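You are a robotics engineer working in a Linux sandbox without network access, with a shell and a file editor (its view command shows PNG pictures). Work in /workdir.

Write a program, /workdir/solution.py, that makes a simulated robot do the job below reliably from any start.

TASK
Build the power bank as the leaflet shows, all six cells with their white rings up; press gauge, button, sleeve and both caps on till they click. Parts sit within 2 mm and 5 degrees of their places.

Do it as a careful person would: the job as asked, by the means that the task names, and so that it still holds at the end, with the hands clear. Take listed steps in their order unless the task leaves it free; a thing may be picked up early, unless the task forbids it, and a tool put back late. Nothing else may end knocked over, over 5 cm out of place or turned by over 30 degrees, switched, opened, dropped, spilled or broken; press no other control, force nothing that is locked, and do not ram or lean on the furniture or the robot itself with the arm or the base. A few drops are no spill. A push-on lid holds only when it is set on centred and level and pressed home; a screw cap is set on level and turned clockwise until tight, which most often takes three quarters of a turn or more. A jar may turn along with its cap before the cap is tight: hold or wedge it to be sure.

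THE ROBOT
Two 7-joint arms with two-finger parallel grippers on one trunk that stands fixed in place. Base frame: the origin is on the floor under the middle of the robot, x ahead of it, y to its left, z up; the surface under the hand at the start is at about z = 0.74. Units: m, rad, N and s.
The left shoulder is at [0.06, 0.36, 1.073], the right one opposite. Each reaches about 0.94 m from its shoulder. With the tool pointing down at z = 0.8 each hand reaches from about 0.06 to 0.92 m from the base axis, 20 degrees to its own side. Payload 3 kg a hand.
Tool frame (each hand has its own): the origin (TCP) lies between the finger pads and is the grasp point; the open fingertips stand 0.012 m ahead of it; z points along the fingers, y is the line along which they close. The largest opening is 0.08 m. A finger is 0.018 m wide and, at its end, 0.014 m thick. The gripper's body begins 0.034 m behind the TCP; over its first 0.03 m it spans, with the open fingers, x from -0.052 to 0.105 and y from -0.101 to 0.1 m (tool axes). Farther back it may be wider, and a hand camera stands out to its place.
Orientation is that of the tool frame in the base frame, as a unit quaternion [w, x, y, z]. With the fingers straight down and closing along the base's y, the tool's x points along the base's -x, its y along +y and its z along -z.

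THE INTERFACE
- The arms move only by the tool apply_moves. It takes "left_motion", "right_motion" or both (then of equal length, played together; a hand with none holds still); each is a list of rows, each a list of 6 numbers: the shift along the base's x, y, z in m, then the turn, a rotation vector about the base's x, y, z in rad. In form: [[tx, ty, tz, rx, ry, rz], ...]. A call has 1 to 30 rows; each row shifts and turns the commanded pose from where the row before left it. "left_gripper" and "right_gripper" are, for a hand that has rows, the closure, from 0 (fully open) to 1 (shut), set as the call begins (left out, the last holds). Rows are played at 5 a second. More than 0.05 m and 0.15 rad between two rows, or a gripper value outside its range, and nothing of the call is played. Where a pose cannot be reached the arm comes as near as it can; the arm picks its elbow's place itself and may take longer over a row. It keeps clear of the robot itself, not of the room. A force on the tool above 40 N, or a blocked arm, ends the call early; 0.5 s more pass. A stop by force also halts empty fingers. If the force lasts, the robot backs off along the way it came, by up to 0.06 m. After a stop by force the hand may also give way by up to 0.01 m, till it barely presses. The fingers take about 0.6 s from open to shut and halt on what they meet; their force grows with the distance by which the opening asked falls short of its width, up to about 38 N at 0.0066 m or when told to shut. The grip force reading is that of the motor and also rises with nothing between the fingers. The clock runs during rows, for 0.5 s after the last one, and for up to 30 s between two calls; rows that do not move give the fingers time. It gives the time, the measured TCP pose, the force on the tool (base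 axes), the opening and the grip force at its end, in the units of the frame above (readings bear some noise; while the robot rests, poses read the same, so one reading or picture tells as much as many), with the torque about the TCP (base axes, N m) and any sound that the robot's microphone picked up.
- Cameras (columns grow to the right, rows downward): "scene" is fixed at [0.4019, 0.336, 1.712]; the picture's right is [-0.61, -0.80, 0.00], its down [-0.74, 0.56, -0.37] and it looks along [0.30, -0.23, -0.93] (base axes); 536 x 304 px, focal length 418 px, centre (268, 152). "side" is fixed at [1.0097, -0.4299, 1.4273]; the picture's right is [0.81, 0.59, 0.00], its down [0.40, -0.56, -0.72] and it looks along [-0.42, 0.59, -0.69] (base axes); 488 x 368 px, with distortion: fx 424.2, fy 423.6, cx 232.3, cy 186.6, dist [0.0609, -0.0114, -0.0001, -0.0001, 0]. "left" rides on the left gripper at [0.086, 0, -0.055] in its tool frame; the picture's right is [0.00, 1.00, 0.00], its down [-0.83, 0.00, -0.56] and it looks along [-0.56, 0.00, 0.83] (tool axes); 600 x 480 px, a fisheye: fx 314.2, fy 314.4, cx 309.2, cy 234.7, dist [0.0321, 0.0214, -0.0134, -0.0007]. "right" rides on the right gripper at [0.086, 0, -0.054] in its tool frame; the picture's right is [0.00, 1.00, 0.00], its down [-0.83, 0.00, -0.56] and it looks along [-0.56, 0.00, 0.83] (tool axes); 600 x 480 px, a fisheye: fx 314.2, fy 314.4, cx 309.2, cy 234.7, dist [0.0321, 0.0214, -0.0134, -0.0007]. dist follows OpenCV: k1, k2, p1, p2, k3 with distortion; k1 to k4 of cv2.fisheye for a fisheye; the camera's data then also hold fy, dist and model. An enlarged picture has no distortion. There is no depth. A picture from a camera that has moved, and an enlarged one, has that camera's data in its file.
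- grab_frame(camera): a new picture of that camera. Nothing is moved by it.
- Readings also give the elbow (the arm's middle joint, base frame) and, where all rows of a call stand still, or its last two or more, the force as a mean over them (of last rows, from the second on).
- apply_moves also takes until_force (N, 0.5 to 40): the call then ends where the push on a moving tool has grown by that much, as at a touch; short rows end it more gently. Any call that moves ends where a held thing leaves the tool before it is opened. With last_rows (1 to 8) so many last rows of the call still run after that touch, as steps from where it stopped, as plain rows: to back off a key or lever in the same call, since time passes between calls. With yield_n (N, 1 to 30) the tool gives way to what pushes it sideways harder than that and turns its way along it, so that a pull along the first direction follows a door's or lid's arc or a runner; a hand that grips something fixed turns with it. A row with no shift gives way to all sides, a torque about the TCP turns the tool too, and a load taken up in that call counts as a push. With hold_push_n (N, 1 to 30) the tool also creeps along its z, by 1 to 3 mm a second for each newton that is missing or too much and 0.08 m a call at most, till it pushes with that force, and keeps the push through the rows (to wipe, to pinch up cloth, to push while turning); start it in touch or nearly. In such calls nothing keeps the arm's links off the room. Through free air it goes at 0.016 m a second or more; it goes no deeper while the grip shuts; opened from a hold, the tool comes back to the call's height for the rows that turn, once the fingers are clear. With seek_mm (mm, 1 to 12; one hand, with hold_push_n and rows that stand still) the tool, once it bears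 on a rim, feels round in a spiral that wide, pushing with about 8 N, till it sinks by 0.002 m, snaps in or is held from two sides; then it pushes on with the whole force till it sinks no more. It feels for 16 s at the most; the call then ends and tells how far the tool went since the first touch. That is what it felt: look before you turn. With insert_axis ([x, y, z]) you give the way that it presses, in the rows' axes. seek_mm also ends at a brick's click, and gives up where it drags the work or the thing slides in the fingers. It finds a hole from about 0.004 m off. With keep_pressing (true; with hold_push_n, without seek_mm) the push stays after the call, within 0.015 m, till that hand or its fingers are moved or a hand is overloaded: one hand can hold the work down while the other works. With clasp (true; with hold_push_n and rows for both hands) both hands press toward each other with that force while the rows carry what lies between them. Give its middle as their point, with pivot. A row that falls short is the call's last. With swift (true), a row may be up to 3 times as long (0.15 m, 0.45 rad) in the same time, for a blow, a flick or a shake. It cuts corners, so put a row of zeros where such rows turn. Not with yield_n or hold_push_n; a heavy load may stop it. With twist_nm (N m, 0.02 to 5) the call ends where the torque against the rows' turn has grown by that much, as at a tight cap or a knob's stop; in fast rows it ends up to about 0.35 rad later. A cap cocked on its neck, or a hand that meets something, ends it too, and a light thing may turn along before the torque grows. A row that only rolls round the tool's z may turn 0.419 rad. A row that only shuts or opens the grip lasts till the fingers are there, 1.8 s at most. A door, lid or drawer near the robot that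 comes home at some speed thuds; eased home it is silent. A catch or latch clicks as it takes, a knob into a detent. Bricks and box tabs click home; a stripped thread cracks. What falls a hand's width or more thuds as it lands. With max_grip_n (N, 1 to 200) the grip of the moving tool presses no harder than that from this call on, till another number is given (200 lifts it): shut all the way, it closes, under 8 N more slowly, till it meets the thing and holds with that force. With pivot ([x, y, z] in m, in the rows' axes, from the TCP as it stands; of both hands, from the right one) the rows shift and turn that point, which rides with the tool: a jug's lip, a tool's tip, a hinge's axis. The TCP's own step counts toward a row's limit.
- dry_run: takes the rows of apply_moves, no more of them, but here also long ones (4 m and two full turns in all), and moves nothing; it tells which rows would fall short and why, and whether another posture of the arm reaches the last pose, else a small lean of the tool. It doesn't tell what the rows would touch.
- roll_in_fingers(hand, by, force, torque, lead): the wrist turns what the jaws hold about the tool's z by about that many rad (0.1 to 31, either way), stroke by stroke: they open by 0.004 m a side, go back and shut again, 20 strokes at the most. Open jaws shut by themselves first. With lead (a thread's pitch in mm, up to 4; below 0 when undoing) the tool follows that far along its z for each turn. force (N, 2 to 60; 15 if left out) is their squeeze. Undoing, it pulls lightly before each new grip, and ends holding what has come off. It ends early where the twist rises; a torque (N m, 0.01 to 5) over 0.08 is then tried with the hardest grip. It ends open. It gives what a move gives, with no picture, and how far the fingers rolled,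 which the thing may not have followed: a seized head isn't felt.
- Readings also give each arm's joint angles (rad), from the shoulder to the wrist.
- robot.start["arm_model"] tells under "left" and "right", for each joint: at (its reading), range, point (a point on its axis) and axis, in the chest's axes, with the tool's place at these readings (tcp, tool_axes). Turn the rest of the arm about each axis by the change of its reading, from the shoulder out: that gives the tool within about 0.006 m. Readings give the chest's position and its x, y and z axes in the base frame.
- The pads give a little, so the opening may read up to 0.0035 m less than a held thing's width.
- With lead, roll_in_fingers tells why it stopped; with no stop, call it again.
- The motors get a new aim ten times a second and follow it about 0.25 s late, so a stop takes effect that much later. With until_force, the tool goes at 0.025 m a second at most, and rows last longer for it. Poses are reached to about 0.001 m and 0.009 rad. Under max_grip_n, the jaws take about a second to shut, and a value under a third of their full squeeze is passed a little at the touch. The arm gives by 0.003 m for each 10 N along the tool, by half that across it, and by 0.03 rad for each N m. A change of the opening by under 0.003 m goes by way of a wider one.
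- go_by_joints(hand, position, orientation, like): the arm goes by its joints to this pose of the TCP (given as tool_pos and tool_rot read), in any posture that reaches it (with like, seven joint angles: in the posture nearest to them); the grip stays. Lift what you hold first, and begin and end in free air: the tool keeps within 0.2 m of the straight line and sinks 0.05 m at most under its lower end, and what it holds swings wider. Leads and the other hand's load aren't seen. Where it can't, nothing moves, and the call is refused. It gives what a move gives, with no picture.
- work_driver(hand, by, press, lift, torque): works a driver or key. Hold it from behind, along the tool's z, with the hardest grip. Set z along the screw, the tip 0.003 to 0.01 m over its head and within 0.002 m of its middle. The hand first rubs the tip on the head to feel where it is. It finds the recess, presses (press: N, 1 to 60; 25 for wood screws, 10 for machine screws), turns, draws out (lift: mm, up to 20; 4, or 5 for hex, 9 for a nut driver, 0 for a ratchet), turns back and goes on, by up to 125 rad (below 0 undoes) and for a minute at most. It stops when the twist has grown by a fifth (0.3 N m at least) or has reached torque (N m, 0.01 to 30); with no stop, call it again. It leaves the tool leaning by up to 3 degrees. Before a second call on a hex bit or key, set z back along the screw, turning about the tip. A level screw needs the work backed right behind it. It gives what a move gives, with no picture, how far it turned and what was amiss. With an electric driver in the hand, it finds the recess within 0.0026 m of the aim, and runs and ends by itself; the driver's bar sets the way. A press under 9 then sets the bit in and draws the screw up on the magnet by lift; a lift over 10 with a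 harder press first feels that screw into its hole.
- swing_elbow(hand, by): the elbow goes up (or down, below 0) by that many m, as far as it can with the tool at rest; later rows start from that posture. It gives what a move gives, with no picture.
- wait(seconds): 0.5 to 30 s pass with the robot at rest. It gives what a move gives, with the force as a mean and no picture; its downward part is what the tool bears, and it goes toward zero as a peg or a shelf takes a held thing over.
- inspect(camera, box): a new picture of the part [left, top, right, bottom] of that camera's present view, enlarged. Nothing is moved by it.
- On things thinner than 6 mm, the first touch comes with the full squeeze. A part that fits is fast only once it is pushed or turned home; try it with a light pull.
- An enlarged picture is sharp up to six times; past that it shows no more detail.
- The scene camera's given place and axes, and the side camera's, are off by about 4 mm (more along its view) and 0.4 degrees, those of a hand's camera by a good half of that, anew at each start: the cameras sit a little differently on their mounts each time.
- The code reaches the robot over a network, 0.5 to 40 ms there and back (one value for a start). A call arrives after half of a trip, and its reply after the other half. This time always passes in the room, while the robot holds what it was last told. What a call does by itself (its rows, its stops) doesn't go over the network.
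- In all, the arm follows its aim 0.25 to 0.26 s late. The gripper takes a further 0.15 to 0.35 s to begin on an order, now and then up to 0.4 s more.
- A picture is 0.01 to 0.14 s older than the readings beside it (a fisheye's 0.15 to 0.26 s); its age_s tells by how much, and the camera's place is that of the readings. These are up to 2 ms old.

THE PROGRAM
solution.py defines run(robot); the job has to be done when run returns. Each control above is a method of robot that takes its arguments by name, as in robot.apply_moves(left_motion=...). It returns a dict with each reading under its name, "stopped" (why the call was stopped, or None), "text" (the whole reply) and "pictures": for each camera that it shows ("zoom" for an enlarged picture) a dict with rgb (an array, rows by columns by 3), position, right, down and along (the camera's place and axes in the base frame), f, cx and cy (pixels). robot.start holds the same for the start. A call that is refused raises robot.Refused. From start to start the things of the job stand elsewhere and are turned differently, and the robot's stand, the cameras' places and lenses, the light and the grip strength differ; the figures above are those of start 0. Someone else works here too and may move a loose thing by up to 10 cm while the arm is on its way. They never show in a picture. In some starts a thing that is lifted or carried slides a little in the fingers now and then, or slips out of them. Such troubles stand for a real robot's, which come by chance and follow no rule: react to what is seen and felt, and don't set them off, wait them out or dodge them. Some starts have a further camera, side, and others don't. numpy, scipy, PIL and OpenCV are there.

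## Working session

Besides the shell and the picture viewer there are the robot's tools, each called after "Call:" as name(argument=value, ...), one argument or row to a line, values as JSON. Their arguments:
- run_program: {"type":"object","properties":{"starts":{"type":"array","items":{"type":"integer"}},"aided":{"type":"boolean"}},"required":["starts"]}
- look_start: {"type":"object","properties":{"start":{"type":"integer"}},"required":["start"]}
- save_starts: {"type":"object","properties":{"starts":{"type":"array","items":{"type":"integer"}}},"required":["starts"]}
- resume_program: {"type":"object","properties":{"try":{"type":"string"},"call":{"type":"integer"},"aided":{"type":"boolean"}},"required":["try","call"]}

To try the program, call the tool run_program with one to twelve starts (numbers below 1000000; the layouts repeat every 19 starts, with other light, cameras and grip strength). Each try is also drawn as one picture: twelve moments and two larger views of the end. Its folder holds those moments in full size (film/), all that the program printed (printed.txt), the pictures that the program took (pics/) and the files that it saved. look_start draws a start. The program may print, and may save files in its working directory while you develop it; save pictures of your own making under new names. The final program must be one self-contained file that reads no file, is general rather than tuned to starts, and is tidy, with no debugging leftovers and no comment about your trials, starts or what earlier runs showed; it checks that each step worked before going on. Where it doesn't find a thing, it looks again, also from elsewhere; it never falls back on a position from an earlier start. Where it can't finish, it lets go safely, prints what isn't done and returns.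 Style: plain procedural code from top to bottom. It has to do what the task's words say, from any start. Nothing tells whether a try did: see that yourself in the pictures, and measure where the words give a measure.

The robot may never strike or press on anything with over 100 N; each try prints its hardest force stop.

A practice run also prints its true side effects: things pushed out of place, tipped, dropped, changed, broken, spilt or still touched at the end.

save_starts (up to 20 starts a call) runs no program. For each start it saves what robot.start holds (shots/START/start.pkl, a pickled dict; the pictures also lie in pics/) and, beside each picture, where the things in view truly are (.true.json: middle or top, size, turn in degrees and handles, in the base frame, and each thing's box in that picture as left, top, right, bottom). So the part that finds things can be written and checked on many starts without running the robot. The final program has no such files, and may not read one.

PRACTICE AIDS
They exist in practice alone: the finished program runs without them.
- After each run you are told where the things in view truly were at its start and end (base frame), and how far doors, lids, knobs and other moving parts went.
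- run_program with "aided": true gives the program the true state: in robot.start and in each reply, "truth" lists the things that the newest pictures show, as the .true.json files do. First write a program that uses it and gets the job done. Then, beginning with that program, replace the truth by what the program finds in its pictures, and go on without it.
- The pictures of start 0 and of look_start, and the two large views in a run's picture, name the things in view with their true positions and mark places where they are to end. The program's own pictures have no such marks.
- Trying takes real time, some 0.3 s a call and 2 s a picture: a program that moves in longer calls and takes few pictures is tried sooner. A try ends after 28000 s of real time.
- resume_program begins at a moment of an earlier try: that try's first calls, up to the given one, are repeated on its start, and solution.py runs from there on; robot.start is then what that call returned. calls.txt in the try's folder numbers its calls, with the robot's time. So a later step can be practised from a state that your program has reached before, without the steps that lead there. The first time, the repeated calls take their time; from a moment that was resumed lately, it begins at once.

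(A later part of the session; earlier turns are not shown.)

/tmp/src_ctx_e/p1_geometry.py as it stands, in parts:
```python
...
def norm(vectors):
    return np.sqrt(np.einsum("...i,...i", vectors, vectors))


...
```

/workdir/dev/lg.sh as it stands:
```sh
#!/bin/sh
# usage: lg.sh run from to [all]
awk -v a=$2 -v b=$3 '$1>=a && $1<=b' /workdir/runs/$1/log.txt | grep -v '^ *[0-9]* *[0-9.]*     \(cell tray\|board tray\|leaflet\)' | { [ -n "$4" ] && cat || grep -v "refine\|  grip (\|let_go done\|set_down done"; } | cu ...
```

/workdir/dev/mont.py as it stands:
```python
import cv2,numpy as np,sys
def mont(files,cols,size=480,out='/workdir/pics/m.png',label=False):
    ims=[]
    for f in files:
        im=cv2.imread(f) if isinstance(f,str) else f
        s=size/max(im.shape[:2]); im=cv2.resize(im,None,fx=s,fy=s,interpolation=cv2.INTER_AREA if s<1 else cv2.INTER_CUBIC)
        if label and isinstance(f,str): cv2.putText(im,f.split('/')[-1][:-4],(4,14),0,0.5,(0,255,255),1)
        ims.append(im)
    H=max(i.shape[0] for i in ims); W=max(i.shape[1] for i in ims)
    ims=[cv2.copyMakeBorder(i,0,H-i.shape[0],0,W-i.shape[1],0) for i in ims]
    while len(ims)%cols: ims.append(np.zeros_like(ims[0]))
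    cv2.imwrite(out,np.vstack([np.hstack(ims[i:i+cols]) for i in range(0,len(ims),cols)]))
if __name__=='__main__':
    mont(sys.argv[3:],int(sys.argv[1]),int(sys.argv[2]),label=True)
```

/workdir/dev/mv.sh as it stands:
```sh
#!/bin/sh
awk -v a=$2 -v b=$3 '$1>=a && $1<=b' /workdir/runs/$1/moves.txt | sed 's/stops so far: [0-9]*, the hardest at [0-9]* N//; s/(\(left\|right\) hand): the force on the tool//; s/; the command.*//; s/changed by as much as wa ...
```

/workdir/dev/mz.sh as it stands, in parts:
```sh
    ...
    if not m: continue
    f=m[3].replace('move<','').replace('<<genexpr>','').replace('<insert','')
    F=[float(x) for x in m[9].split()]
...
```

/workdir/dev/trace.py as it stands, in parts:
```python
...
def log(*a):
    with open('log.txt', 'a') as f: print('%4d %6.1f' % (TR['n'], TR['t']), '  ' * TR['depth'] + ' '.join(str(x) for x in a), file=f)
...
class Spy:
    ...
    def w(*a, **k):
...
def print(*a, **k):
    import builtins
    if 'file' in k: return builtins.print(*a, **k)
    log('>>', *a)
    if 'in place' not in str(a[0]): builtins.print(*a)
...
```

View /workdir/pics/m.png

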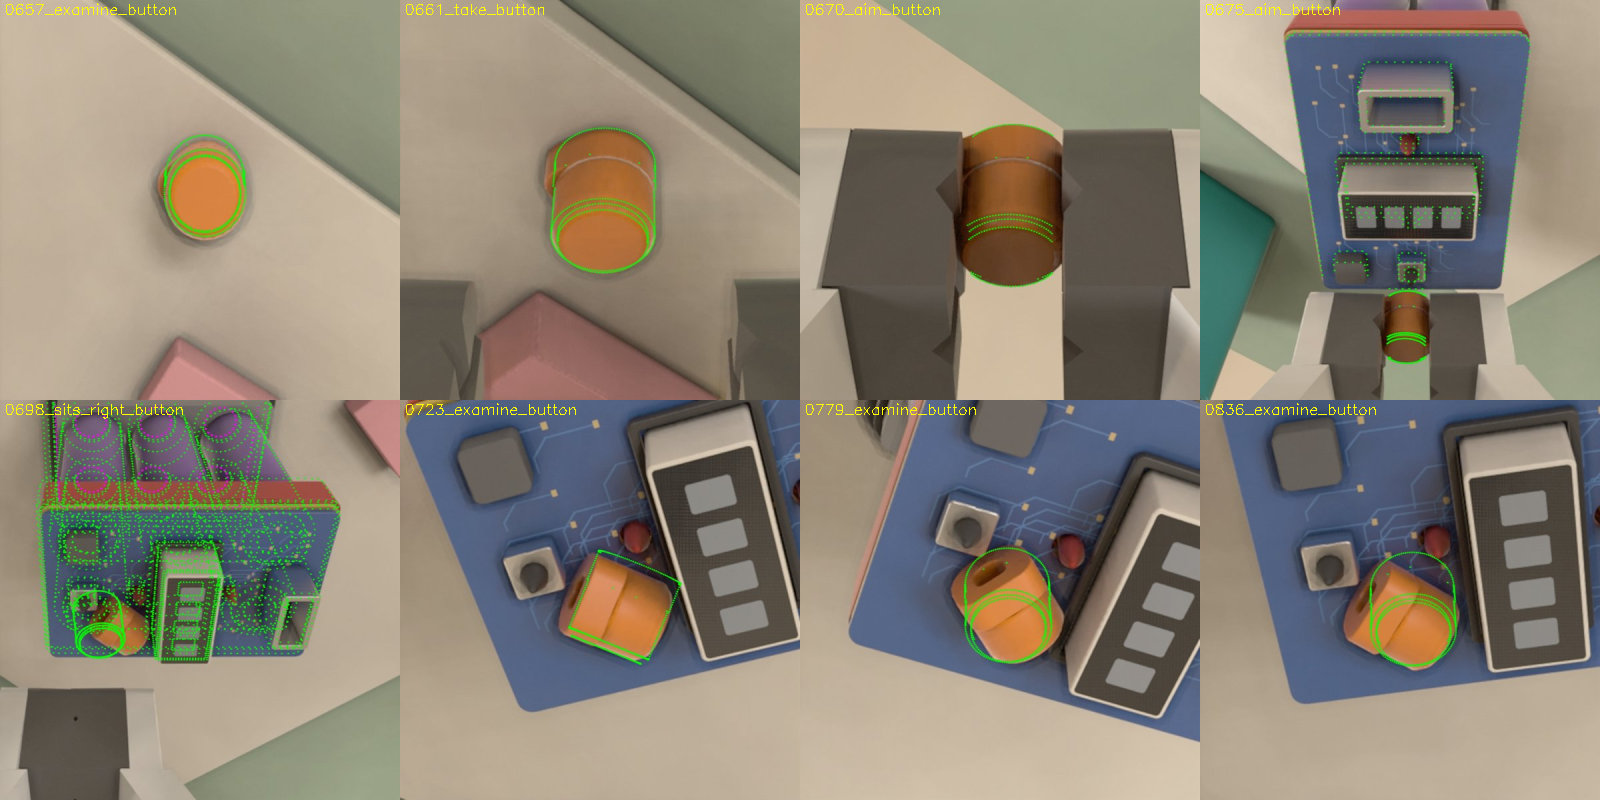

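```bash
cd /workdir && cat > dev/n6.py <<'EOF'
import re,glob,sys,numpy as np
num=r'(-?[\d.]+)'
for name in sys.argv[1:]:
  print(name)
  for d in sorted(glob.glob('/workdir/runs/03[1-9]_*')+glob.glob('/workdir/runs/0[4-9]?_*')):
    try: L=open(d+'/log.txt').read().split('\n')
    except: continue
    M={}
    for l in open(d+'/moves.txt'):
        m=re.search(r'\('+' '.join([num]*3)+r'\) yaw '+num+' tilt '+num+r'.*gap '+num+'/'+num,l)
        M[int(l.split()[0])]=list(map(float,m.groups()))
    out=''
    for l in L:
        m=re.search(r'(TAKE|AIM) '+name+r' \('+' '.join([num]*3)+r'\).*err \[(.*?)\].* T(\d+)',l)
        if not m: continue
        n=int(l.split()[0]); t=M[max(k for k in M if k<=n)]
        if t[4]>3: continue
        est=np.array(list(map(float,m.groups()[1:4]))); e=np.array(list(map(float,m.group(5).split())))
        y=np.radians(t[3]); R=np.array([[-np.cos(y),-np.sin(y),0],[-np.sin(y),np.cos(y),0],[0,0,-1]])
        if np.abs(e).max()>6: continue
        out+=' %s F%.0f g%.1f est %s true %s T%s|'%(m.group(1)[0],t[6],t[5],np.round((R@(est-t[:3]))[[0,2]],1),np.round((R@(est-e-t[:3]))[[0,2]],1),m.group(6))
    if out: print(d[-3:],out[-190:])
EOF
python3 dev/n6.py button gauge; sed -n '/^def gripper_boxes/,/^def /p' src/p2_shapes.py
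```

```text
button
t76  A F35 g9.2 est [ 0.7 14.7] true [ 2.5 13.8] T5|
t77  T F35 g9.4 est [ 0.6 14.8] true [ 0.6 13.1] T0| A F35 g9.4 est [-0.5 14.1] true [ 0.9 13.3] T0|
t79  T F32 g8.8 est [ 0.  15.4] true [ 1.4 15.2] T0| A F32 g8.8 est [-0.1 15.1] true [ 0.9 14.8] T1|
t80  T F36 g9.1 est [-0.4 15.4] true [-0.3 13.6] T0| A F36 g9.1 est [-3.1 15.6] true [ 0.1 13.7] T0|
t81  T F24 g9.2 est [ 0.1 15.1] true [ 0.  15.1] T0| A F25 g9.2 est [ 0.9 14.7] true [ 0.6 15.3] T0|
t83  T F38 g8.9 est [-0.1 15.5] true [ 0.1 15.3] T0| A F38 g8.9 est [-2.  16.3] true [ 0.  15.5] T0|
t85  T F41 g9.0 est [ 0.6 15.3] true [ 1.4 13.3] T0| A F41 g9.0 est [-0.8 15.2] true [ 1.6 14.1] T0|
t86  T F30 g9.0 est [-0.4 15.5] true [ 0.1 13.8] T0| A F29 g9.0 est [-0.1 14.6] true [ 0.6 13.8] T0|
t87  T F21 g9.5 est [ 0. 15.] true [ 0.8 14.9] T0| A F21 g9.5 est [ 0.7 15.4] true [ 0.6 15.5] T0|
t88  T F44 g7.8 est [-0.2 17.6] true [-0.1 17.9] T0| A F44 g7.9 est [ 0.7 17.5] true [ 0.1 17.2] T0|
t89  T F33 g9.0 est [-0.4 14.9] true [ 1.5 13.6] T0| A F34 g9.0 est [-0.3 14.8] true [ 1.1 14.1] T1|
t90  T F32 g9.1 est [-0.3 15.3] true [ 1.  13.3] T0| A F31 g9.1 est [-0.7 14.1] true [ 1.1 13.7] T1|
t91  T F24 g9.5 est [ 0.1 15.6] true [ 0.8 14.3] T0| A F24 g9.5 est [-0.8 15.1] true [ 0.4 14.1] T0|
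t93  T F35 g8.7 est [-0.6 15.5] true [ 1.4 14.2] T0| A F35 g8.7 est [-0.4 14.8] true [ 1.8 14.1] T1|
100  T F39 g8.5 est [ 0.5 16.2] true [ 0.3 15.9] T0| A F39 g8.5 est [ 0.4 16.3] true [ 0.8 16. ] T0|
104  T F29 g9.1 est [-0.1 15.5] true [ 0.1 14.4] T0| A F29 g9.1 est [-0.7 14.6] true [ 0.1 14.7] T0|
111  T F36 g8.6 est [ 0.6 17.6] true [ 1.2 16.7] T0| A F37 g8.6 est [ 0.5 17.6] true [ 1.7 16.8] T2|
113  T F30 g8.8 est [-0.4 15.2] true [-0.2 15.2] T0| A F29 g8.8 est [ 0.3 14.8] true [-0.8 15.1] T0|
t95  T F23 g8.8 est [-0.2 15.2] true [-0.4 14.8] T0| A F23 g8.8 est [ 0.1 14.7] true [-0.7 15.2] T0|
t97  A F22 g9.0 est [-0.3 14.8] true [ 1.6 14. ] T4|
t98  T F39 g9.0 est [ 0.  15.7] true [ 0.5 15.5] T0| A F38 g9.0 est [-0.5 16.2] true [ 0.5 15.6] T0|
t99  T F37 g9.1 est [-0.3 15. ] true [ 0.4 13.6] T0| A F37 g9.1 est [-1.7 14.2] true [ 0.8 13.5] T0|
gauge
t76 35 g24.5 est [ 0.3 17. ] true [ 0.6 16.5] T0| A F35 g24.5 est [ 3.2 21.7] true [ 4. 16.] T0| T F35 g24.8 est [ 0.  17.9] true [ 1.2 17.2] T0| A F35 g24.8 est [ 0.6 17.3] true [ 0.5 17.7] T0|
t77  T F35 g24.6 est [ 0.1 16.9] true [ 1.1 16.7] T0| A F35 g24.6 est [ 1.7 15.7] true [ 1.1 16.3] T1|
t79  A F32 g25.1 est [-0.1 16.1] true [ 0.3 17.4] T1|
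t80  T F36 g25.1 est [-0.2 16.2] true [ 1.5 15.5] T0| A F36 g25.1 est [ 0.6 15. ] true [ 1.1 15.2] T0|
t81  T F24 g11.3 est [-0.1 18.4] true [-0.4 17.9] T0| T F24 g25.0 est [ 0.1 16.4] true [-0.1 15.8] T0| A F24 g25.0 est [ 0.3 15.5] true [ 0.3 15.8] T0|
t83  T F38 g24.8 est [ 0.4 16.6] true [ 0.9 16.6] T0| A F38 g24.8 est [ 1.7 15.8] true [ 0.6 17.2] T1|
t85  T F41 g24.8 est [-0.2 16.5] true [ 0.9 16.3] T0| A F41 g24.8 est [ 1.1 15.9] true [ 1.2 16.2] T0|
t86  T F30 g24.8 est [ 0.7 16.3] true [ 1.1 16.9] T0| A F31 g24.8 est [ 1.7 15.9] true [ 1.3 17.2] T0|
t87  T F21 g10.9 est [ 0.3 15.8] true [ 1.1 16.5] T0| T F21 g25.4 est [-0.5 15.9] true [-0.2 15.4] T0| A F21 g25.4 est [-0.1 14.6] true [-0.8 15.2] T1|
t88  T F44 g24.4 est [ 0.6 17.6] true [ 1.2 17.9] T0| A F44 g24.4 est [ 1.6 17.2] true [ 1.5 17.9] T1|
t89  T F32 g25.2 est [ 0.2 16.6] true [-0.4 15.9] T0| A F33 g25.1 est [-0.6 16. ] true [-0. 17.] T2|
t90  A F32 g25.0 est [ 1.6 16.2] true [ 1.4 16.7] T1|
t91  T F25 g25.2 est [ 0.2 18.3] true [ 0.8 18.8] T0| A F24 g25.2 est [ 0.9 18.3] true [ 1.3 18.8] T1|
t93  g24.9 est [ 0.3 17.7] true [ 1.  18.6] T0| T F35 g11.1 est [ 0.1 15.8] true [ 1.3 15.6] T0| T F34 g24.8 est [-0.3 17.5] true [ 1.6 17.8] T0| A F35 g24.8 est [ 1.4 16.6] true [ 2.2 17.7] T0|
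100  T F40 g10.6 est [-0.2 18.9] true [-1.3 19.3] T0| T F39 g24.6 est [ 0.4 16.9] true [-0.7 17.7] T0| A F39 g24.7 est [-0.5 16.8] true [-0.9 18.4] T1|
104  T F29 g25.1 est [ 0.4 16.6] true [ 1.4 15.4] T0| A F29 g25.1 est [ 1.3 15.2] true [ 1.  15.6] T1|
111  T F37 g24.8 est [ 0.3 16.9] true [ 0.4 17.1] T0| A F37 g24.8 est [ 1.3 16. ] true [ 0.9 16.7] T1|
113  T F29 g24.7 est [-0.4 18.3] true [-0.1 18.1] T0| A F29 g24.7 est [-0.3 17.5] true [-0.5 18.2] T0|
t95  T F23 g11.2 est [ 0.1 15.3] true [ 0.2 14.3] T0| T F23 g24.9 est [-0.1 17.2] true [ 0.9 17.2] T0| A F23 g24.9 est [ 1.6 15.9] true [ 0.3 17.2] T1|
t97  T F22 g24.9 est [-0.1 17.1] true [ 0.6 16.7] T0| A F22 g24.9 est [ 0.1 16.1] true [ 0.1 16.6] T1|
t98  A F39 g24.7 est [-0.4 16.6] true [-0.6 17.6] T2|
t99  T F37 g24.5 est [ 0.7 16.8] true [ 0.3 17.4] T0| A F37 g24.5 est [-0.8 16.5] true [ 0. 17.] T2|
def gripper_boxes(gap):
    """The gripper as boxes in the tool frame, each as its low and its high corner; y counts both ways."""
    side = gap / 2 / MM
    return MM * np.array([[(-9, side, -8), (9, side + 14, 12)], [(-10.5, side, -20), (10.5, side + 20, -8)],
                          [(-10.5, side, -36), (10.5, side + 26, -20)], [(-24, -1, -42), (24, 102, -34)],
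                          [(-33, -1, -110), (33, 103, -42)], [(-54, -1, -90), (-24, 18, -44)],
                          [(24, -1, -110), (112, 18, -46)], [(-48, -1, -260), (48, 48, -90)]])


def box_distance(boxes, points):
```

```bash
cd /workdir && cat > dev/n7.py <<'EOF'
import re,glob,sys,numpy as np,collections
C=collections.defaultdict(list)
for d in sorted(glob.glob('/workdir/runs/03[1-9]_*')+glob.glob('/workdir/runs/0[4-9]?_*')):
    try: L=open(d+'/log.txt').read().split('\n')
    except: continue
    steps=[(int(l.split()[0]),re.search(r'STEP \d+ (.*) real',l).group(1)) for l in L if '==== STEP' in l]
    seen=set(); touches=collections.Counter(); last=0
    for l in open(d+'/moves.txt'):
        n=int(l.split()[0]); s=[x[1] for x in steps if x[0]<n]
        if not s: continue
        s=s[-1]
        if 'lower<feel_in' in l: touches[s]+=1
        if 'snap' in l and s not in seen:
            seen.add(s); w=l.split()[3].split('<'); C[s].append('%s:%s%s%d(%.0f)'%(d.split('start')[1],w[0][0],w[1][0].upper() if len(w)>1 else '',touches[s],last))
        last=float(re.search(r'F \[(.*?)\]',l).group(1).split()[2])
for k,v in C.items(): print(k,' '.join(v))
EOF
python3 dev/n7.py; W=175 dev/lg.sh 033_start104 800 866 all | grep -v "^ 8[56]. .*     [a-ce-z]" | tail -32;  W=140 dev/mv.sh 033_start104 812 820 | sed 's/<insert//; s/ q[0-9.]* / /; s/<genexpr>//'; ls runs/033_start104/v | grep dust | tr '\n' ' '
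```

```text
gauge 76:lF1(-0) 77:lF1(1) 79:lF1(0) 80:lF1(1) 81:lF1(0) 83:lF1(-0) 85:lF1(0) 86:lF1(-0) 87:lF1(0) 88:lF1(0) 89:lF1(0) 90:lF1(0) 91:lF1(1) 93:lF1(0) 100:lF1(1) 104:lF1(-0) 111:lF1(1) 113:lF1(-0) 95:lF1(0) 97:lF1(1) 98:lF1(-0) 99:lF1(-0)
button 76:lF1(-0) 77:lF1(-1) 79:lF1(1) 80:lF1(-0) 81:lF1(0) 83:lI1(1) 85:lF1(-0) 86:lP2(0) 87:lF1(-0) 88:lF1(0) 89:lF1(0) 90:lF1(0) 91:lF1(-0) 93:lF1(0) 100:lF1(0) 104:lF1(0) 111:lF1(-0) 113:lF1(-0) 95:lF1(-0) 97:lF1(0) 98:lF2(0)
sleeve 76:bF1(2) 77:bF1(2) 79:bF1(2) 80:lF1(-2) 81:lF1(-1) 83:lF2(-1) 85:bF1(3) 86:lF1(-0) 87:lF1(-0) 88:bF1(2) 89:lF1(-1) 90:bF1(2) 91:lF1(-1) 93:lF1(-2) 100:bF1(2) 104:bF1(2) 111:lF1(-0) 113:lF1(-0) 95:lF1(-1) 97:bF1(3) 98:lF1(-2)
top cap 76:pI1(0) 77:pI1(0) 79:pI1(-0) 80:pI4(1) 81:pI1(-0) 83:pI2(0) 85:pI1(-0) 86:pI1(-0) 87:pI1(-0) 88:pI1(-0) 89:pI1(0) 90:pI2(-1) 91:pI1(-0) 93:pI1(1) 100:pI3(0) 104:pI3(-1) 111:pI3(-0) 113:pI1(0) 95:pI1(-0) 97:pI1(0) 98:pI1(0)
dust cap 76:gC2(-0) 77:gC1(0) 79:bP1(10) 80:gC3(1) 81:lI1(2) 83:pI1(-0) 85:pI30(7) 86:pI1(-0) 87:pI3(9) 88:pI3(0) 89:pI1(-1) 90:pI1(1) 91:pI1(6) 93:pI1(6) 100:pI1(-0) 111:pI1(-1) 113:pI1(-0) 95:pI1(9) 97:pI1(-0) 98:pI1(10)
 804 1055.6   refine dust cap [802, 804] LEVEL s=0.58 n=505 (619.27 125.33 740.00) yaw 156.78 tilt 0.00
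 804 1055.6   choose dust cap (619.17 125.11 741.28) yaw 157.14 tilt 0.38
 804 1055.6   refine dust cap [802, 804] LOOSE s=0.64 n=499 (619.18 125.09 741.31) yaw 157.17 tilt 0.47
 804 1055.6   refine dust cap [802, 804] LEVEL s=0.58 n=505 (619.27 125.33 740.00) yaw 156.74 tilt 0.00
 804 1055.6 EXAMINE dust cap (619.27 125.33 740.00) yaw 156.74 tilt 0.00  flat  1.7s
 804 1055.6 PLAN dust cap : dust cap left seat cost -0.1 from (619.27 125.33 740.00) yaw 156.74 tilt 0.00 to (763.43 181.12 821.79) yaw 59.52 tilt 0.06 w 12 m 0.006 tool (619.
 808 1061.0   refine dust cap [802, 804, 808] NEAR s=0.65 n=742 (619.23 125.42 740.01) yaw 156.93 tilt 0.42
 808 1061.0   refine dust cap [802, 804, 808] LEVEL s=0.66 n=741 (619.18 125.37 740.00) yaw 156.89 tilt 0.00
 808 1061.0   refine dust cap [808] STEADY s=0.84 n=243 (619.11 125.42 739.98) yaw 156.87 tilt 0.02
 815 1070.2 TAKE dust cap (619.31 126.44 750.98) yaw 157.16 tilt 0.16  flat  0.1s
 818 1076.4       refine dust cap [818]  s=0.04 n=106 (827.10 142.69 920.47) yaw 59.53 tilt 0.13
 818 1076.4       refine dust cap [818] SLID s=0.45 n=140 (829.08 142.25 913.10) yaw 59.35 tilt 2.22
 818 1076.4     grip (-1.86 0.56 30.00) yaw -89.81 tilt 2.36
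 818 1076.4     TROUBLE in aim the dust cap has slid in the fingers
 818 1076.4   AIM dust cap (829.08 142.25 913.10) yaw 59.35 tilt 2.22  flat  0.1s
 818 1076.4   TROUBLE in insert the dust cap has slid in the fingers
 818 1076.4 INSERT dust cap (829.08 142.25 913.10) yaw 59.35 tilt 2.22  flat  0.1s
 818 1076.4 >> Trouble with the dust cap: the dust cap has slid in the fingers.
 819 1077.7     ## heard: thud
 819 1077.7     TROUBLE in free_hand the dust cap is not between the fingers
 819 1077.7   free_hand done 
 819 1077.7   >> While clearing the hands: the dust cap is not between the fingers.
 821 1083.0 clear_hands done 
 859 1122.4 SURVEY 8s 20
 859 1122.4     dust cap (826.99 143.94 740.00) yaw 59.05 tilt 0.00 0.55
 859 1122.4 ==== STEP 16 dust cap real 978
 859 1122.4 NO PLAN dust cap 0.7s
 864 1139.6   EXAMINE dust cap (827.07 143.63 740.00) yaw 59.34 tilt 0.00  flat  0.1s
 864 1139.6 examine_anyhow done 
 864 1139.6 NO PLAN dust cap 0.3s
 864 1139.6 >> Trouble with the dust cap: there is no way to take the dust cap.
 865 1144.1 clear_hands done 
 812 1065.8 l settle<take 2 (618.90 126.20 762.20) yaw 66.74 tilt 0.11 F [ 0.  -0.4 -0.4] gap 24.1/0 
 813 1066.7 l settle<take 2 (618.60 125.20 762.70) yaw 67.16 tilt 0.16 F [ 0.7 -0.1 -0.1] gap 24.1/0 
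 814 1068.7 l take 5 (618.60 125.20 762.60) yaw 67.16 tilt 0.16 F [-0.4  0.  -0.6] gap 11.4/29 
 815 1070.2 l move<take 5 (619.10 126.10 773.60) yaw 67.16 tilt 0.16 F [-1.1  0.4  0. ] gap 11.4/29 
 816 1071.4 l move<travel<go_over<aim 3 (619.00 125.80 776.40) yaw 67.16 tilt 0.16 F [-0.1  0.6 -0.5] gap 11.4/29 
 817 1076.4 l move<travel<go_over<aim 22 (827.60 143.20 943.10) yaw -30.27 tilt 0.11 F [ 0.4  0.  -0.5] gap 11.0/29 
 819 1077.7 l move<free_hand<clear_hands 6 (827.50 142.80 950.40) yaw -30.49 tilt 0.16 F [-0.1  0.1 -0.6] gap 0.3/22 heard: thud | stop
 820 1078.9 l move<travel<go_home<clear_hands 3 (827.40 142.40 964.10) yaw -30.49 tilt 0.11 F [ 0.1 -0.5 -0.9] gap 0.3/22 
0802_examine_dustcap.jpg 0804_examine_dustcap.jpg 0808_take_dustcap.jpg 0818_aim_dustcap.jpg 0861_examine_dustcap.jpg 0864_examine_dustcap.jpg 0907_examine_dustcap.jpg 0910_examine_dustcap.jpg 0953_examine_dustcap.jpg 0956_examine_dustcap.jpg 1001_examine_dustcap.jpg 1004_examine_dustcap.jpg 1049_examine_dustcap.jpg 1052_examine_dustcap.jpg 1097_examine_dustcap.jpg 1100_examine_dustcap.jpg 
```

```bash
cd /workdir && cat > dev/n8.py <<'EOF'
import re,glob,sys,numpy as np
num=r'(-?[\d.]+)'
tot={}
for d in sorted(glob.glob('/workdir/runs/%s_*'%sys.argv[1])):
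    try: L=open(d+'/log.txt').read().split('\n'); ML=open(d+'/moves.txt').read().strip().split('\n')
    except: continue
    M=[]
    for l in ML:
        m=re.search(r'\('+' '.join([num]*3)+r'\) yaw '+num+' tilt '+num+r'.*gap '+num+'/'+num,l)
        M.append((int(l.split()[0]),float(l.split()[1]),l.split()[3],list(map(float,m.groups())),l))
    for i,l in enumerate(L):
        m=re.search(r'TAKE (\w+( cap)?)',l)
        if m: tot[m.group(1)]=tot.get(m.group(1),0)+1
        m=re.search(r'>> .*: the (.*) (is not between|has slid|swings)',l)
        if not m: continue
        n=int(l.split()[0]); before=[x for x in M if x[0]<=n]; last=before[-1]; tk=[x for x in before if x[2]=='take'][-1]
        res=''
        if 'between' in m.group(2):
            j=[k for k in range(i,len(L)) if 'SURVEY' in L[k]]
            if j:
                prev=[k for k in range(i) if 'SURVEY' in L[k]][-1]
                P=lambda a:[(np.array(list(map(float,mm.groups())))) for mm in [re.search(m.group(1)+r' \('+' '.join([num]*3)+r'\) yaw '+num+' tilt '+num,x) for x in L[a:a+22]] if mm]
                c=[p for p in P(j[0]) if all(np.linalg.norm(p[:2]-q[:2])>6 for q in P(prev)) and not (m.group(1)=='cell' and p[4]<3 and p[2]%5>1 and p[2]%5<3)]
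                res=' '.join('(%.0f %.0f %.0f T%.0f)'%(*p[:3],p[4]) for p in c)
        print(d[-11:],'%-8s'%m.group(1),m.group(2)[:5],'F%.0f'%tk[3][6],'t%.1f-%.1f'%(before[-2][1]-tk[1],last[1]-tk[1]),'from (%.0f %.0f)'%tuple(tk[3][:2]),'at (%.0f %.0f %.0f)'%tuple(last[3][:3]),last[2][5:24],'->',res)
print(tot)
EOF
python3 dev/n8.py '0[23]?'
```

```text
/020_start1 cell     has s F26 t1.5-5.0 from (556 125) at (671 -56 882) travel<go_over<aim -> 
/020_start1 cell     is no F26 t2.2-5.9 from (930 455) at (730 351 831) travel<set_down -> (759 339 754 T90)
/020_start1 sleeve   is no F26 t1.5-4.0 from (714 65) at (688 -5 926) travel<go_over<aim -> (688 -5 848 T0)
020_start11 green    is no F32 t1.6-5.7 from (784 269) at (675 150 837) travel<go_over<aim -> (679 155 740 T0)
020_start18 top cap  has s F36 t1.5-8.0 from (737 4) at (770 173 934) travel<go_over<aim -> 
/020_start3 cell     has s F22 t1.5-6.5 from (609 194) at (758 -31 877) travel<go_over<aim -> 
024_start38 green    is no F22 t9.4-12.7 from (786 256) at (681 -105 884) travel<go_over<aim -> (683 -106 748 T5)
024_start38 green    is no F22 t2.7-5.4 from (682 -105) at (730 -24 792) travel<go_over<aim -> (708 -60 753 T8)
024_start39 cell     has s F33 t2.7-5.9 from (603 -78) at (729 -55 879) travel<go_over<aim -> 
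024_start39 cell     has s F33 t6.5-8.0 from (556 125) at (729 -54 879) travel<go_over<aim -> 
024_start39 cell     has s F33 t7.6-9.1 from (653 289) at (730 -54 879) travel<go_over<aim -> 
024_start39 cell     has s F34 t2.8-6.1 from (608 3) at (729 -53 878) travel<go_over<aim -> 
024_start39 cell     has s F33 t2.8-5.9 from (634 -78) at (729 -53 880) travel<go_over<aim -> 
024_start39 cell     has s F33 t6.3-7.8 from (603 91) at (730 -54 878) travel<go_over<aim -> 
024_start39 cell     is no F33 t2.8-5.3 from (611 141) at (674 35 892) travel<go_over<aim -> 
024_start40 cell     has s F23 t5.5-6.8 from (605 -111) at (718 -103 882) travel<go_over<aim -> 
024_start40 cell     has s F23 t8.1-9.8 from (585 226) at (670 -152 875) travel<go_over<aim -> 
024_start40 cell     has s F23 t8.9-10.6 from (657 334) at (670 -151 876) travel<go_over<aim -> 
024_start40 cell     has s F23 t5.6-7.4 from (599 2) at (669 -151 876) travel<go_over<aim -> 
024_start40 cell     has s F23 t2.8-6.3 from (600 108) at (669 -52 891) travel<go_over<aim -> 
024_start40 gauge    has s F23 t2.8-7.9 from (635 110) at (668 -155 945) travel<go_over<aim -> 
024_start41 cell     has s F24 t9.4-10.5 from (709 496) at (742 -56 891) travel<go_over<aim -> 
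024_start41 cell     has s F25 t6.1-7.8 from (605 -67) at (715 1 875) travel<go_over<aim -> 
024_start41 cell     has s F25 t7.1-8.8 from (605 -69) at (778 -35 875) travel<go_over<aim -> 
024_start41 cell     has s F25 t5.9-7.6 from (605 -69) at (778 -36 875) travel<go_over<aim -> 
024_start41 cell     has s F25 t5.9-7.6 from (604 -22) at (777 -35 876) travel<go_over<aim -> 
024_start41 cell     has s F25 t6.2-7.9 from (604 -18) at (781 -37 875) travel<go_over<aim -> 
024_start41 cell     has s F25 t7.1-8.8 from (603 -19) at (777 -35 874) travel<go_over<aim -> 
024_start41 cell     has s F25 t2.9-6.0 from (605 -65) at (743 -44 891) travel<go_over<aim -> 
024_start43 cell     has s F42 t2.7-5.9 from (643 264) at (660 130 879) travel<go_over<aim -> 
024_start43 cell     has s F41 t7.3-8.6 from (619 -96) at (643 199 880) travel<go_over<aim -> 
024_start43 cell     has s F41 t2.7-7.2 from (731 473) at (643 199 880) travel<go_over<aim -> 
024_start43 cell     has s F41 t6.5-7.8 from (704 4) at (643 199 880) travel<go_over<aim -> 
024_start43 cell     has s F42 t6.1-7.4 from (704 3) at (642 200 880) travel<go_over<aim -> 
024_start43 cell     has s F41 t2.7-5.8 from (799 173) at (664 168 880) travel<go_over<aim -> 
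024_start43 cell     has s F41 t2.8-6.3 from (813 116) at (628 108 880) travel<go_over<aim -> 
024_start44 green    is no F41 t2.8-4.7 from (787 255) at (761 149 781) travel<go_over<aim -> (762 163 740 T0)
024_start44 green    is no F41 t3.0-7.0 from (762 176) at (691 -94 782) travel<go_over<aim -> (695 -79 754 T13)
024_start44 green    is no F40 t0.0-2.0 from (697 -72) at (697 -73 780) take -> (698 -68 751 T19)
024_start45 cell     has s F26 t7.9-9.5 from (726 233) at (640 -151 880) travel<go_over<aim -> 
024_start45 yellow   is no F26 t2.8-7.1 from (635 45) at (683 -103 906) travel<go_over<aim -> (656 -143 745 T0)
024_start46 grey     has s F38 t2.9-7.2 from (703 11) at (611 -153 884) travel<go_over<aim -> 
024_start46 cell     has s F39 t10.3-11.6 from (789 398) at (612 -150 884) travel<go_over<aim -> 
024_start47 cell     has s F20 t7.0-8.3 from (782 425) at (823 137 879) travel<go_over<aim -> 
024_start47 cell     has s F20 t2.7-6.3 from (680 136) at (787 121 887) travel<go_over<aim -> 
024_start47 button   has s F20 t3.0-7.7 from (698 2) at (820 136 947) travel<go_over<aim -> 
024_start48 cell     has s F44 t7.7-9.2 from (644 288) at (722 -75 882) travel<go_over<aim -> 
024_start48 cell     has s F44 t7.1-8.2 from (631 185) at (688 -89 891) travel<go_over<aim -> 
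024_start48 cell     has s F44 t6.5-8.0 from (595 151) at (737 -39 880) travel<go_over<aim -> 
024_start48 cell     has s F44 t6.5-8.1 from (599 154) at (737 -39 881) travel<go_over<aim -> 
024_start49 cell     has s F39 t2.8-7.2 from (696 458) at (722 192 876) travel<go_over<aim -> 
024_start49 cell     has s F40 t7.9-9.4 from (552 296) at (736 119 875) travel<go_over<aim -> 
024_start49 cell     has s F39 t2.7-8.1 from (800 521) at (742 161 874) travel<go_over<aim -> 
024_start49 gauge    has s F39 t3.0-8.1 from (605 -110) at (736 121 945) travel<go_over<aim -> 
027_start41 grey     has s F24 t70.4-73.2 from (763 466) at (717 -97 880) travel<go_over<aim -> 
028_start50 yellow   has s F40 t2.8-7.7 from (635 45) at (675 -89 936) travel<go_over<aim -> 
028_start51 green    has s F30 t2.8-6.1 from (784 256) at (828 138 876) travel<go_over<aim -> 
028_start51 yellow   has s F30 t2.9-7.4 from (635 45) at (811 140 932) travel<go_over<aim -> 
028_start52 cell     is no F29 t2.7-8.2 from (802 553) at (754 138 886) travel<go_over<aim -> (765 187 749 T90)
028_start52 yellow   has s F29 t2.8-7.3 from (637 94) at (762 -34 936) travel<go_over<aim -> 
028_start53 yellow   has s F37 t2.7-6.9 from (634 45) at (633 188 930) travel<go_over<aim -> 
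028_start56 yellow   has s F44 t2.8-7.3 from (648 39) at (819 121 932) travel<go_over<aim -> 
028_start56 dust cap has s F44 t2.8-7.9 from (620 -92) at (809 130 934) travel<go_over<aim -> 
028_start62 grey     is no F40 t2.7-4.5 from (754 349) at (711 292 845) travel<go_over<aim -> (712 297 753 T11)
028_start62 yellow   has s F40 t2.7-6.9 from (638 46) at (624 193 933) travel<go_over<aim -> 
028_start63 yellow   has s F25 t2.8-7.3 from (634 44) at (712 -92 938) travel<go_over<aim -> 
029_start53 foot     is no F37 t3.1-7.6 from (579 154) at (639 159 775) travel<set_down -> (623 160 740 T0)
029_start53 top cap  is no F38 t2.7-8.8 from (677 -202) at (657 160 924) travel<go_over<aim -> Traceback (most recent call last):
  File "/workdir/dev/n8.py", line 21, in <module>
    prev=[k for k in range(i) if 'SURVEY' in L[k]][-1]
         ~~~~~~~~~~~~~~~~~~~~~~~~~~~~~~~~~~~~~~~~~^^^^
IndexError: list index out of range
```

```bash
cd /workdir && python3 dev/n8.py '03?'; W=150 dev/mv.sh 033_start96 566 575; grep "PLAN" runs/033_start96/log.txt | sed -n '/ 5[56]. /p' | cut -c1-230;  grep -A21 " 61. .*SURVEY" runs/033_start96/log.txt | grep "cell\|red\|leaf" | cut -c1-100
```

```text
 566  740.8 l move<take 5 (930.60 458.30 821.20) yaw -13.15 tilt 35.51 F [-0.3 -0.3  0. ] gap 30.2/0 q0.6 
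 567  741.7 l settle<take 2 (930.40 456.80 821.10) yaw -13.15 tilt 35.51 F [ 0.5 -0.6  0.5] gap 30.2/0 q0.6 
 568  743.6 l move<take 7 (929.30 457.80 797.60) yaw -13.15 tilt 35.51 F [-0.5  0.4  0.6] gap 30.2/0 q0.6 
 569  744.5 l settle<take 2 (930.10 457.10 798.00) yaw -13.15 tilt 35.51 F [ 0.6  0.8 -0.7] gap 30.2/0 q0.6 
 570  745.4 l settle<take 2 (931.30 455.90 797.00) yaw -13.27 tilt 35.52 F [-0.2  0.3  1.3] gap 30.2/0 q0.6 
 571  747.3 l take 5 (931.30 455.90 797.20) yaw -13.27 tilt 35.50 F [0.6 0.8 0.8] gap 17.2/39 q0.6 
 572  748.8 l move<take 5 (931.60 455.20 809.60) yaw -13.27 tilt 35.52 F [ 0.2 -0.6 -0.6] gap 17.2/39 q0.6 
 574  750.9 l move<travel<set_down 6 (930.40 454.60 906.50) yaw -13.27 tilt 35.52 F [ 0.1 -0.2 -0.4] gap 0.0/28 q0.6 stopped in row 6 (left hand): the
 575  752.3 l move<travel<go_home<clear_hands 4 (929.40 454.30 942.60) yaw -13.27 tilt 35.52 F [ 0.7 -0.3  0.9] gap 0.0/28 q0.6 
  55   67.3 PLAN foot : foot left stage cost 2.1 from (609.94 196.67 740.00) yaw 64.42 tilt 0.00 to (732.75 -0.75 745.00) yaw 150.00 tilt 0.00 w 69 m 0.006 tool (610.60 198.05 758.64) yaw 64.42 tilt 7.50 0.8s
 556  728.0 PLAN cell : cell left stage cost 2.5 from (934.36 454.82 742.19) yaw -6.32 tilt 1.41 to (620.25 -54.75 745.00) yaw -30.00 tilt 0.00 w 18 m 0.006 tool (930.98 455.33 799.90) yaw -21.58 tilt 38.70 0.4s
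 561  736.9 PLAN cell : cell left stage cost 2.4 from (936.27 453.96 740.01) yaw 1.85 tilt 0.01 to (620.25 -54.75 745.00) yaw -30.00 tilt 0.00 w 18 m 0.006 tool (930.67 455.28 795.95) yaw -13.14 tilt 37.49 0.4s
 617  798.7     cell (740.76 -7.73 752.04) yaw -31.05 tilt 0.03 0.71
 617  798.7     cell (722.91 3.34 752.15) yaw 148.97 tilt 0.04 0.70
 617  798.7     cell (729.78 -25.65 752.19) yaw -121.01 tilt 0.14 1.05
 617  798.7     cell (751.74 10.63 751.98) yaw 58.96 tilt 0.09 0.27
 617  798.7     cell (711.22 -14.77 752.08) yaw -166.04 tilt 0.05 0.75
 617  798.7     cell tray (710.38 379.65 740.00) yaw 0.21 tilt 0.00 0.49
 617  798.7     leaflet (955.74 199.44 868.58) yaw -89.95 tilt 58.98 0.43
 617  798.7     cell (907.37 510.44 749.12) yaw -155.87 tilt 90.00 0.75
 617  798.7     red (855.61 509.98 743.79) yaw 103.98 tilt 3.52 0.76
 617  798.7 ==== STEP 8 cell real 759Traceback (most recent call last):
  File "/workdir/dev/n8.py", line 21, in <module>
    prev=[k for k in range(i) if 'SURVEY' in L[k]][-1]
         ~~~~~~~~~~~~~~~~~~~~~~~~~~~~~~~~~~~~~~~~~^^^^
IndexError: list index out of range
```

```bash
cd /workdir && sed -i "s/prev=\[k for k in range(i) if 'SURVEY' in L\[k\]\]\[-1\]/prev=([0]+[k for k in range(i) if 'SURVEY' in L[k]])[-1]/" dev/n8.py && python3 dev/n8.py '03[1-9]'; ls runs/033_start96/v | tail -12 | tr '\n' ' '; python3 dev/mont.py 2 600 runs/033_start96/v/062*examine_cell.jpg runs/033_start96/film/$(ls runs/033_start96/film | tail -1)
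```

```text
031_start76 cell     has s F35 t6.9-8.2 from (635 134) at (655 -134 883) travel<go_over<aim -> 
031_start78 foot     is no F40 t3.1-7.5 from (781 148) at (632 -96 857) travel<set_down -> (633 -94 745 T0)
031_start78 grey     is no F40 t2.7-8.4 from (785 332) at (636 -100 838) travel<go_over<aim -> (889 29 729 T45)
031_start80 foot     is no F36 t3.0-5.9 from (806 165) at (735 -34 792) travel<set_down -> (761 27 745 T0)
031_start80 gauge    is no F36 t2.6-5.6 from (782 15) at (738 -3 778) travel<set_down -> (761 2 746 T10)
032_start82 green    is no F30 t2.8-8.8 from (786 254) at (659 -141 811) travel<go_over<aim -> (673 -93 757 T0)
032_start84 cell     is no F41 t2.8-7.5 from (630 510) at (647 118 837) travel<go_over<aim -> (638 178 754 T93)
032_start88 green    is no F44 t3.2-9.8 from (784 256) at (616 -142 877) travel<go_over<aim -> (617 -145 750 T17)
032_start88 grey     is no F44 t9.4-12.6 from (800 504) at (618 -139 880) travel<go_over<aim -> (618 -138 751 T20)
032_start88 blue     is no F44 t3.0-5.3 from (689 -53) at (712 -31 804) travel<set_down -> (706 -25 745 T3)
032_start89 grey     is no F33 t2.8-6.3 from (628 145) at (637 160 786) travel<set_down -> (638 160 740 T0)
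032_start91 top cap  is no F24 t2.7-4.0 from (678 -202) at (672 -154 793) travel<go_over<aim -> (674 -169 743 T6)
032_start92 foot     is no F24 t2.8-4.7 from (637 -102) at (702 -90 783) travel<set_down -> (667 -94 745 T0)
032_start92 cell     has s F24 t9.3-10.2 from (625 361) at (685 -101 882) travel<go_over<aim -> 
032_start93 cell     is no F35 t2.8-6.3 from (715 338) at (720 97 856) travel<go_over<aim -> (725 158 754 T90)
032_start93 gauge    is no F35 t2.9-7.2 from (814 292) at (758 30 859) travel<go_over<aim -> (769 92 747 T10)
33_start100 cell     is no F39 t2.8-4.8 from (720 250) at (714 135 824) travel<set_down -> (621 -90 745 T0) (721 151 749 T90)
33_start100 grey     is no F39 t2.7-6.3 from (754 350) at (667 238 843) travel<go_over<aim -> (699 277 753 T18)
33_start103 green    is no F19 t6.3-8.1 from (690 -2) at (632 -102 795) travel<aim<insert -> (632 -102 754 T8)
33_start103 yellow   is no F18 t2.7-5.2 from (625 40) at (648 -60 850) travel<go_over<aim -> (636 -16 753 T19)
33_start103 yellow   is no F16 t2.7-7.3 from (716 20) at (657 -106 941) travel<go_over<aim -> (710 -104 753 T1)
33_start103 yellow   is no F16 t2.7-5.2 from (711 -104) at (695 -107 845) travel<go_over<aim -> (686 -112 754 T1)
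33_start104 dust cap has s F29 t2.7-7.7 from (619 125) at (828 143 943) travel<go_over<aim -> 
33_start104 dust cap is no F29 t7.7-9.0 from (619 125) at (828 143 950) free_hand<clear_han -> (827 144 740 T0)
33_start109 cell     has s F26 t8.8-10.2 from (694 404) at (708 -86 884) travel<go_over<aim -> 
33_start109 cell     is no F26 t13.3-16.5 from (694 404) at (600 53 840) travel<set_down<fre -> 
33_start109 cell     has s F27 t10.0-11.9 from (810 555) at (740 -38 890) travel<go_over<aim -> 
033_start95 foot     is no F23 t0.0-2.3 from (765 156) at (765 156 771) take -> (735 153 740 T0)
033_start95 grey     has s F22 t3.0-8.4 from (662 203) at (695 -104 878) travel<go_over<aim -> 
033_start95 cell     swing F23 t4.7-6.2 from (880 334) at (879 335 831) let_go<take -> 
033_start95 sleeve   is no F23 t2.8-6.4 from (820 74) at (682 117 849) travel<set_down -> (712 117 744 T4)
033_start96 green    is no F19 t1.6-3.9 from (786 304) at (785 304 831) travel<go_over<aim -> 
033_start96 cell     is no F40 t2.6-4.7 from (555 125) at (659 53 836) travel<go_over<aim -> (609 88 754 T0)
033_start96 cell     has s F39 t9.2-10.9 from (771 551) at (761 -17 874) travel<go_over<aim -> 
033_start96 cell     is no F39 t1.5-3.6 from (931 456) at (930 455 906) travel<set_down -> (907 510 749 T90)
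033_start99 cell     has s F37 t9.2-10.5 from (586 508) at (750 -38 879) travel<go_over<aim -> 
033_start99 cell     has s F37 t2.6-8.4 from (583 291) at (725 -73 892) travel<go_over<aim -> 
033_start99 yellow   is no F18 t2.7-4.9 from (652 67) at (704 -12 851) travel<go_over<aim -> (660 44 755 T18)
{'foot': 37, 'green': 43, 'grey': 36, 'cell': 211, 'red': 31, 'yellow': 28, 'blue': 30, 'gauge': 42, 'button': 32, 'sleeve': 40, 'top cap': 25, 'dust cap': 28}
0619_examine_cell.jpg 0621_examine_cell.jpg 0666_examine_cell.jpg 0668_examine_cell.jpg 0716_examine_cell.jpg 0719_examine_cell.jpg 0764_examine_cell.jpg 0767_examine_cell.jpg 0815_examine_cell.jpg 0817_examine_cell.jpg 0863_examine_cell.jpg 0866_examine_cell.jpg 
```

View /workdir/pics/m.png

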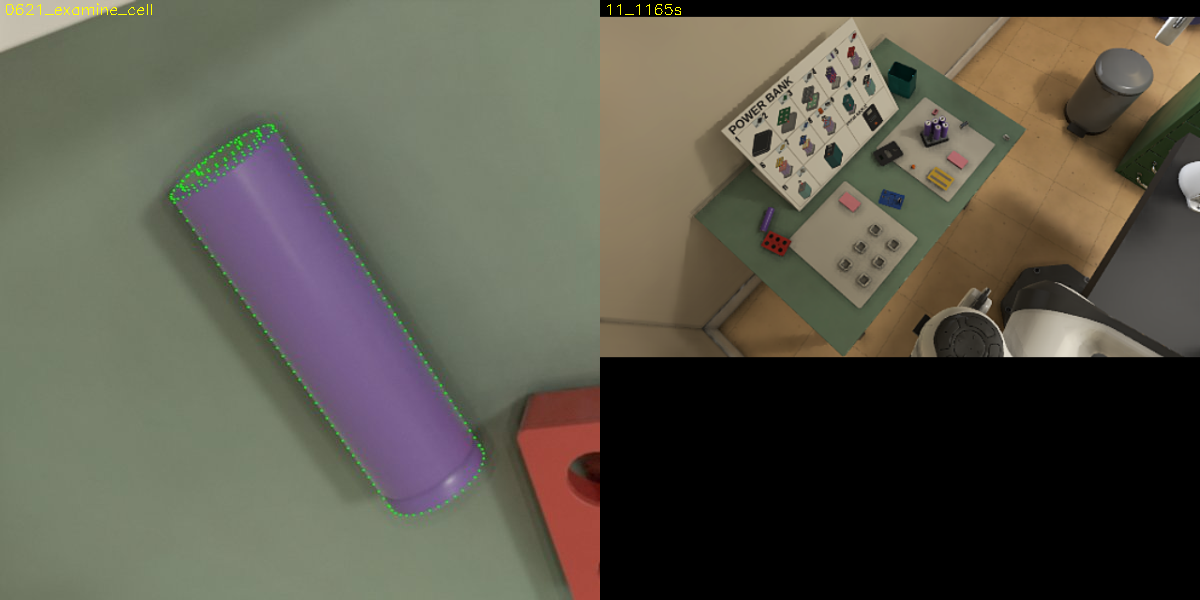

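```bash
cd /workdir && grep -h -B1 "  AIM " runs/03[123]*/log.txt | grep STEADY | sed 's/.*refine \([a-z+ ]*\) \[.*s=\([0-9.]*\).*/\1:\2/' | python3 -c "
import sys,collections,numpy as np
C=collections.defaultdict(list)
for l in sys.stdin: a,b=l.strip().split(':'); C[a].append(float(b))
for k,v in C.items(): print(k,len(v),np.round(np.quantile(v,[0,.05,.5,1]),2))"; grep -c "power bank is not where" runs/0[23]*/log.txt | grep -v ":0"; sed -n '/^steps0/,$p' dev/trace.py; sed -n '1,101p' src/p1_geometry.py | grep -A3 "^def \|^[A-Z]" | grep -v '^--\|^$' | head -90
```

```text
foot 77 [0.2  0.26 0.39 0.63]
grey 162 [0.27 0.34 0.51 0.74]
grey+cell+cell+cell+cell+cell+ 24 [0.35 0.37 0.45 0.58]
red 23 [0.51 0.52 0.62 0.81]
red+yellow 22 [0.36 0.42 0.55 0.73]
blue 45 [0.32 0.39 0.49 0.62]
sleeve 21 [0.37 0.44 0.54 0.6 ]
blue+top cap 27 [0.35 0.36 0.6  0.7 ]
runs/020_start17/log.txt:18
runs/024_start46/log.txt:3
runs/024_start48/log.txt:3
steps0 = leaflet_steps
def leaflet_steps():
    steps = steps0()
    for i, s in enumerate(steps): s['no'] = i
    return steps
def print(*a, **k):
    import builtins
    if 'file' in k: return builtins.print(*a, **k)
    log('>>', *a)
    if 'in place' not in str(a[0]): builtins.print(*a)
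run0 = run
def run(robot):
    os.makedirs('v', exist_ok=True); robot = Spy(robot)
    try: run0(robot)
    except KeyboardInterrupt: print('limit')
    except Exception:
        log(traceback.format_exc()); raise
    finally: log('END real %.0f' % (time.time() - TR['t0']))
Lengths are in metres, except in the tables of shapes, which are in millimetres.
Poses are 4 x 4 matrices in the base frame. A part's own frame has its origin in the
middle of its underside, x across it, y along it and z up.
"""
from contextlib import suppress
MM = 0.001
TABLE_Z = 0.74
HANDS = ("left", "right")
UP = np.array([0.0, 0.0, 1.0])
DOWN = np.diag([-1.0, 1.0, -1.0])
RANDOM = np.random.default_rng(1)
STATE = {}
class Trouble(Exception):
def turn(vector):
    return Rotation.from_rotvec(vector).as_matrix()
def yawed(angle):
    c, s = np.cos(angle), np.sin(angle)
    return np.array([[c, -s, 0.0], [s, c, 0.0], [0.0, 0.0, 1.0]])
def rotvec(matrix):
    return Rotation.from_matrix(matrix).as_rotvec()
def pose(position=(0, 0, 0), rotation=np.eye(3)):
    result = np.eye(4)
    result[:3, :3] = rotation
    result[:3, 3] = position
def inverse(frame):
    return pose(-frame[:3, 3] @ frame[:3, :3], frame[:3, :3].T)
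def into(frame, points):
    """Points of the base frame, given in that frame."""
    return (points - frame[:3, 3]) @ frame[:3, :3]
def out_of(frame, points):
    """Points of that frame, given in the base frame."""
    return points @ frame[:3, :3].T + frame[:3, 3]
def shifted(frame, offset):
    return pose(frame[:3, 3] + offset, frame[:3, :3])
def norm(vectors):
    return np.sqrt(np.einsum("...i,...i", vectors, vectors))
def unit(vectors):
    return vectors / np.maximum(norm(vectors), 1e-12)[..., None]
def wrapped(angle):
    return (angle + np.pi) % (2 * np.pi) - np.pi
def swing(start, end):
    """The shortest rotation, as a vector, that takes one direction into another."""
    axis = np.cross(start, end)
    if norm(axis) < 1e-9:
def tilt_of(frame):
    return np.arccos(np.clip(frame[2, 2], -1, 1))
def yaw_of(frame):
    level = turn(swing(frame[:3, 2], UP)) @ frame[:3, :3]
    return np.arctan2(level[1, 0], level[0, 0])
def grid(*axes):
    return np.stack(np.meshgrid(*axes, indexing="ij"), -1).reshape(-1, len(axes))
```

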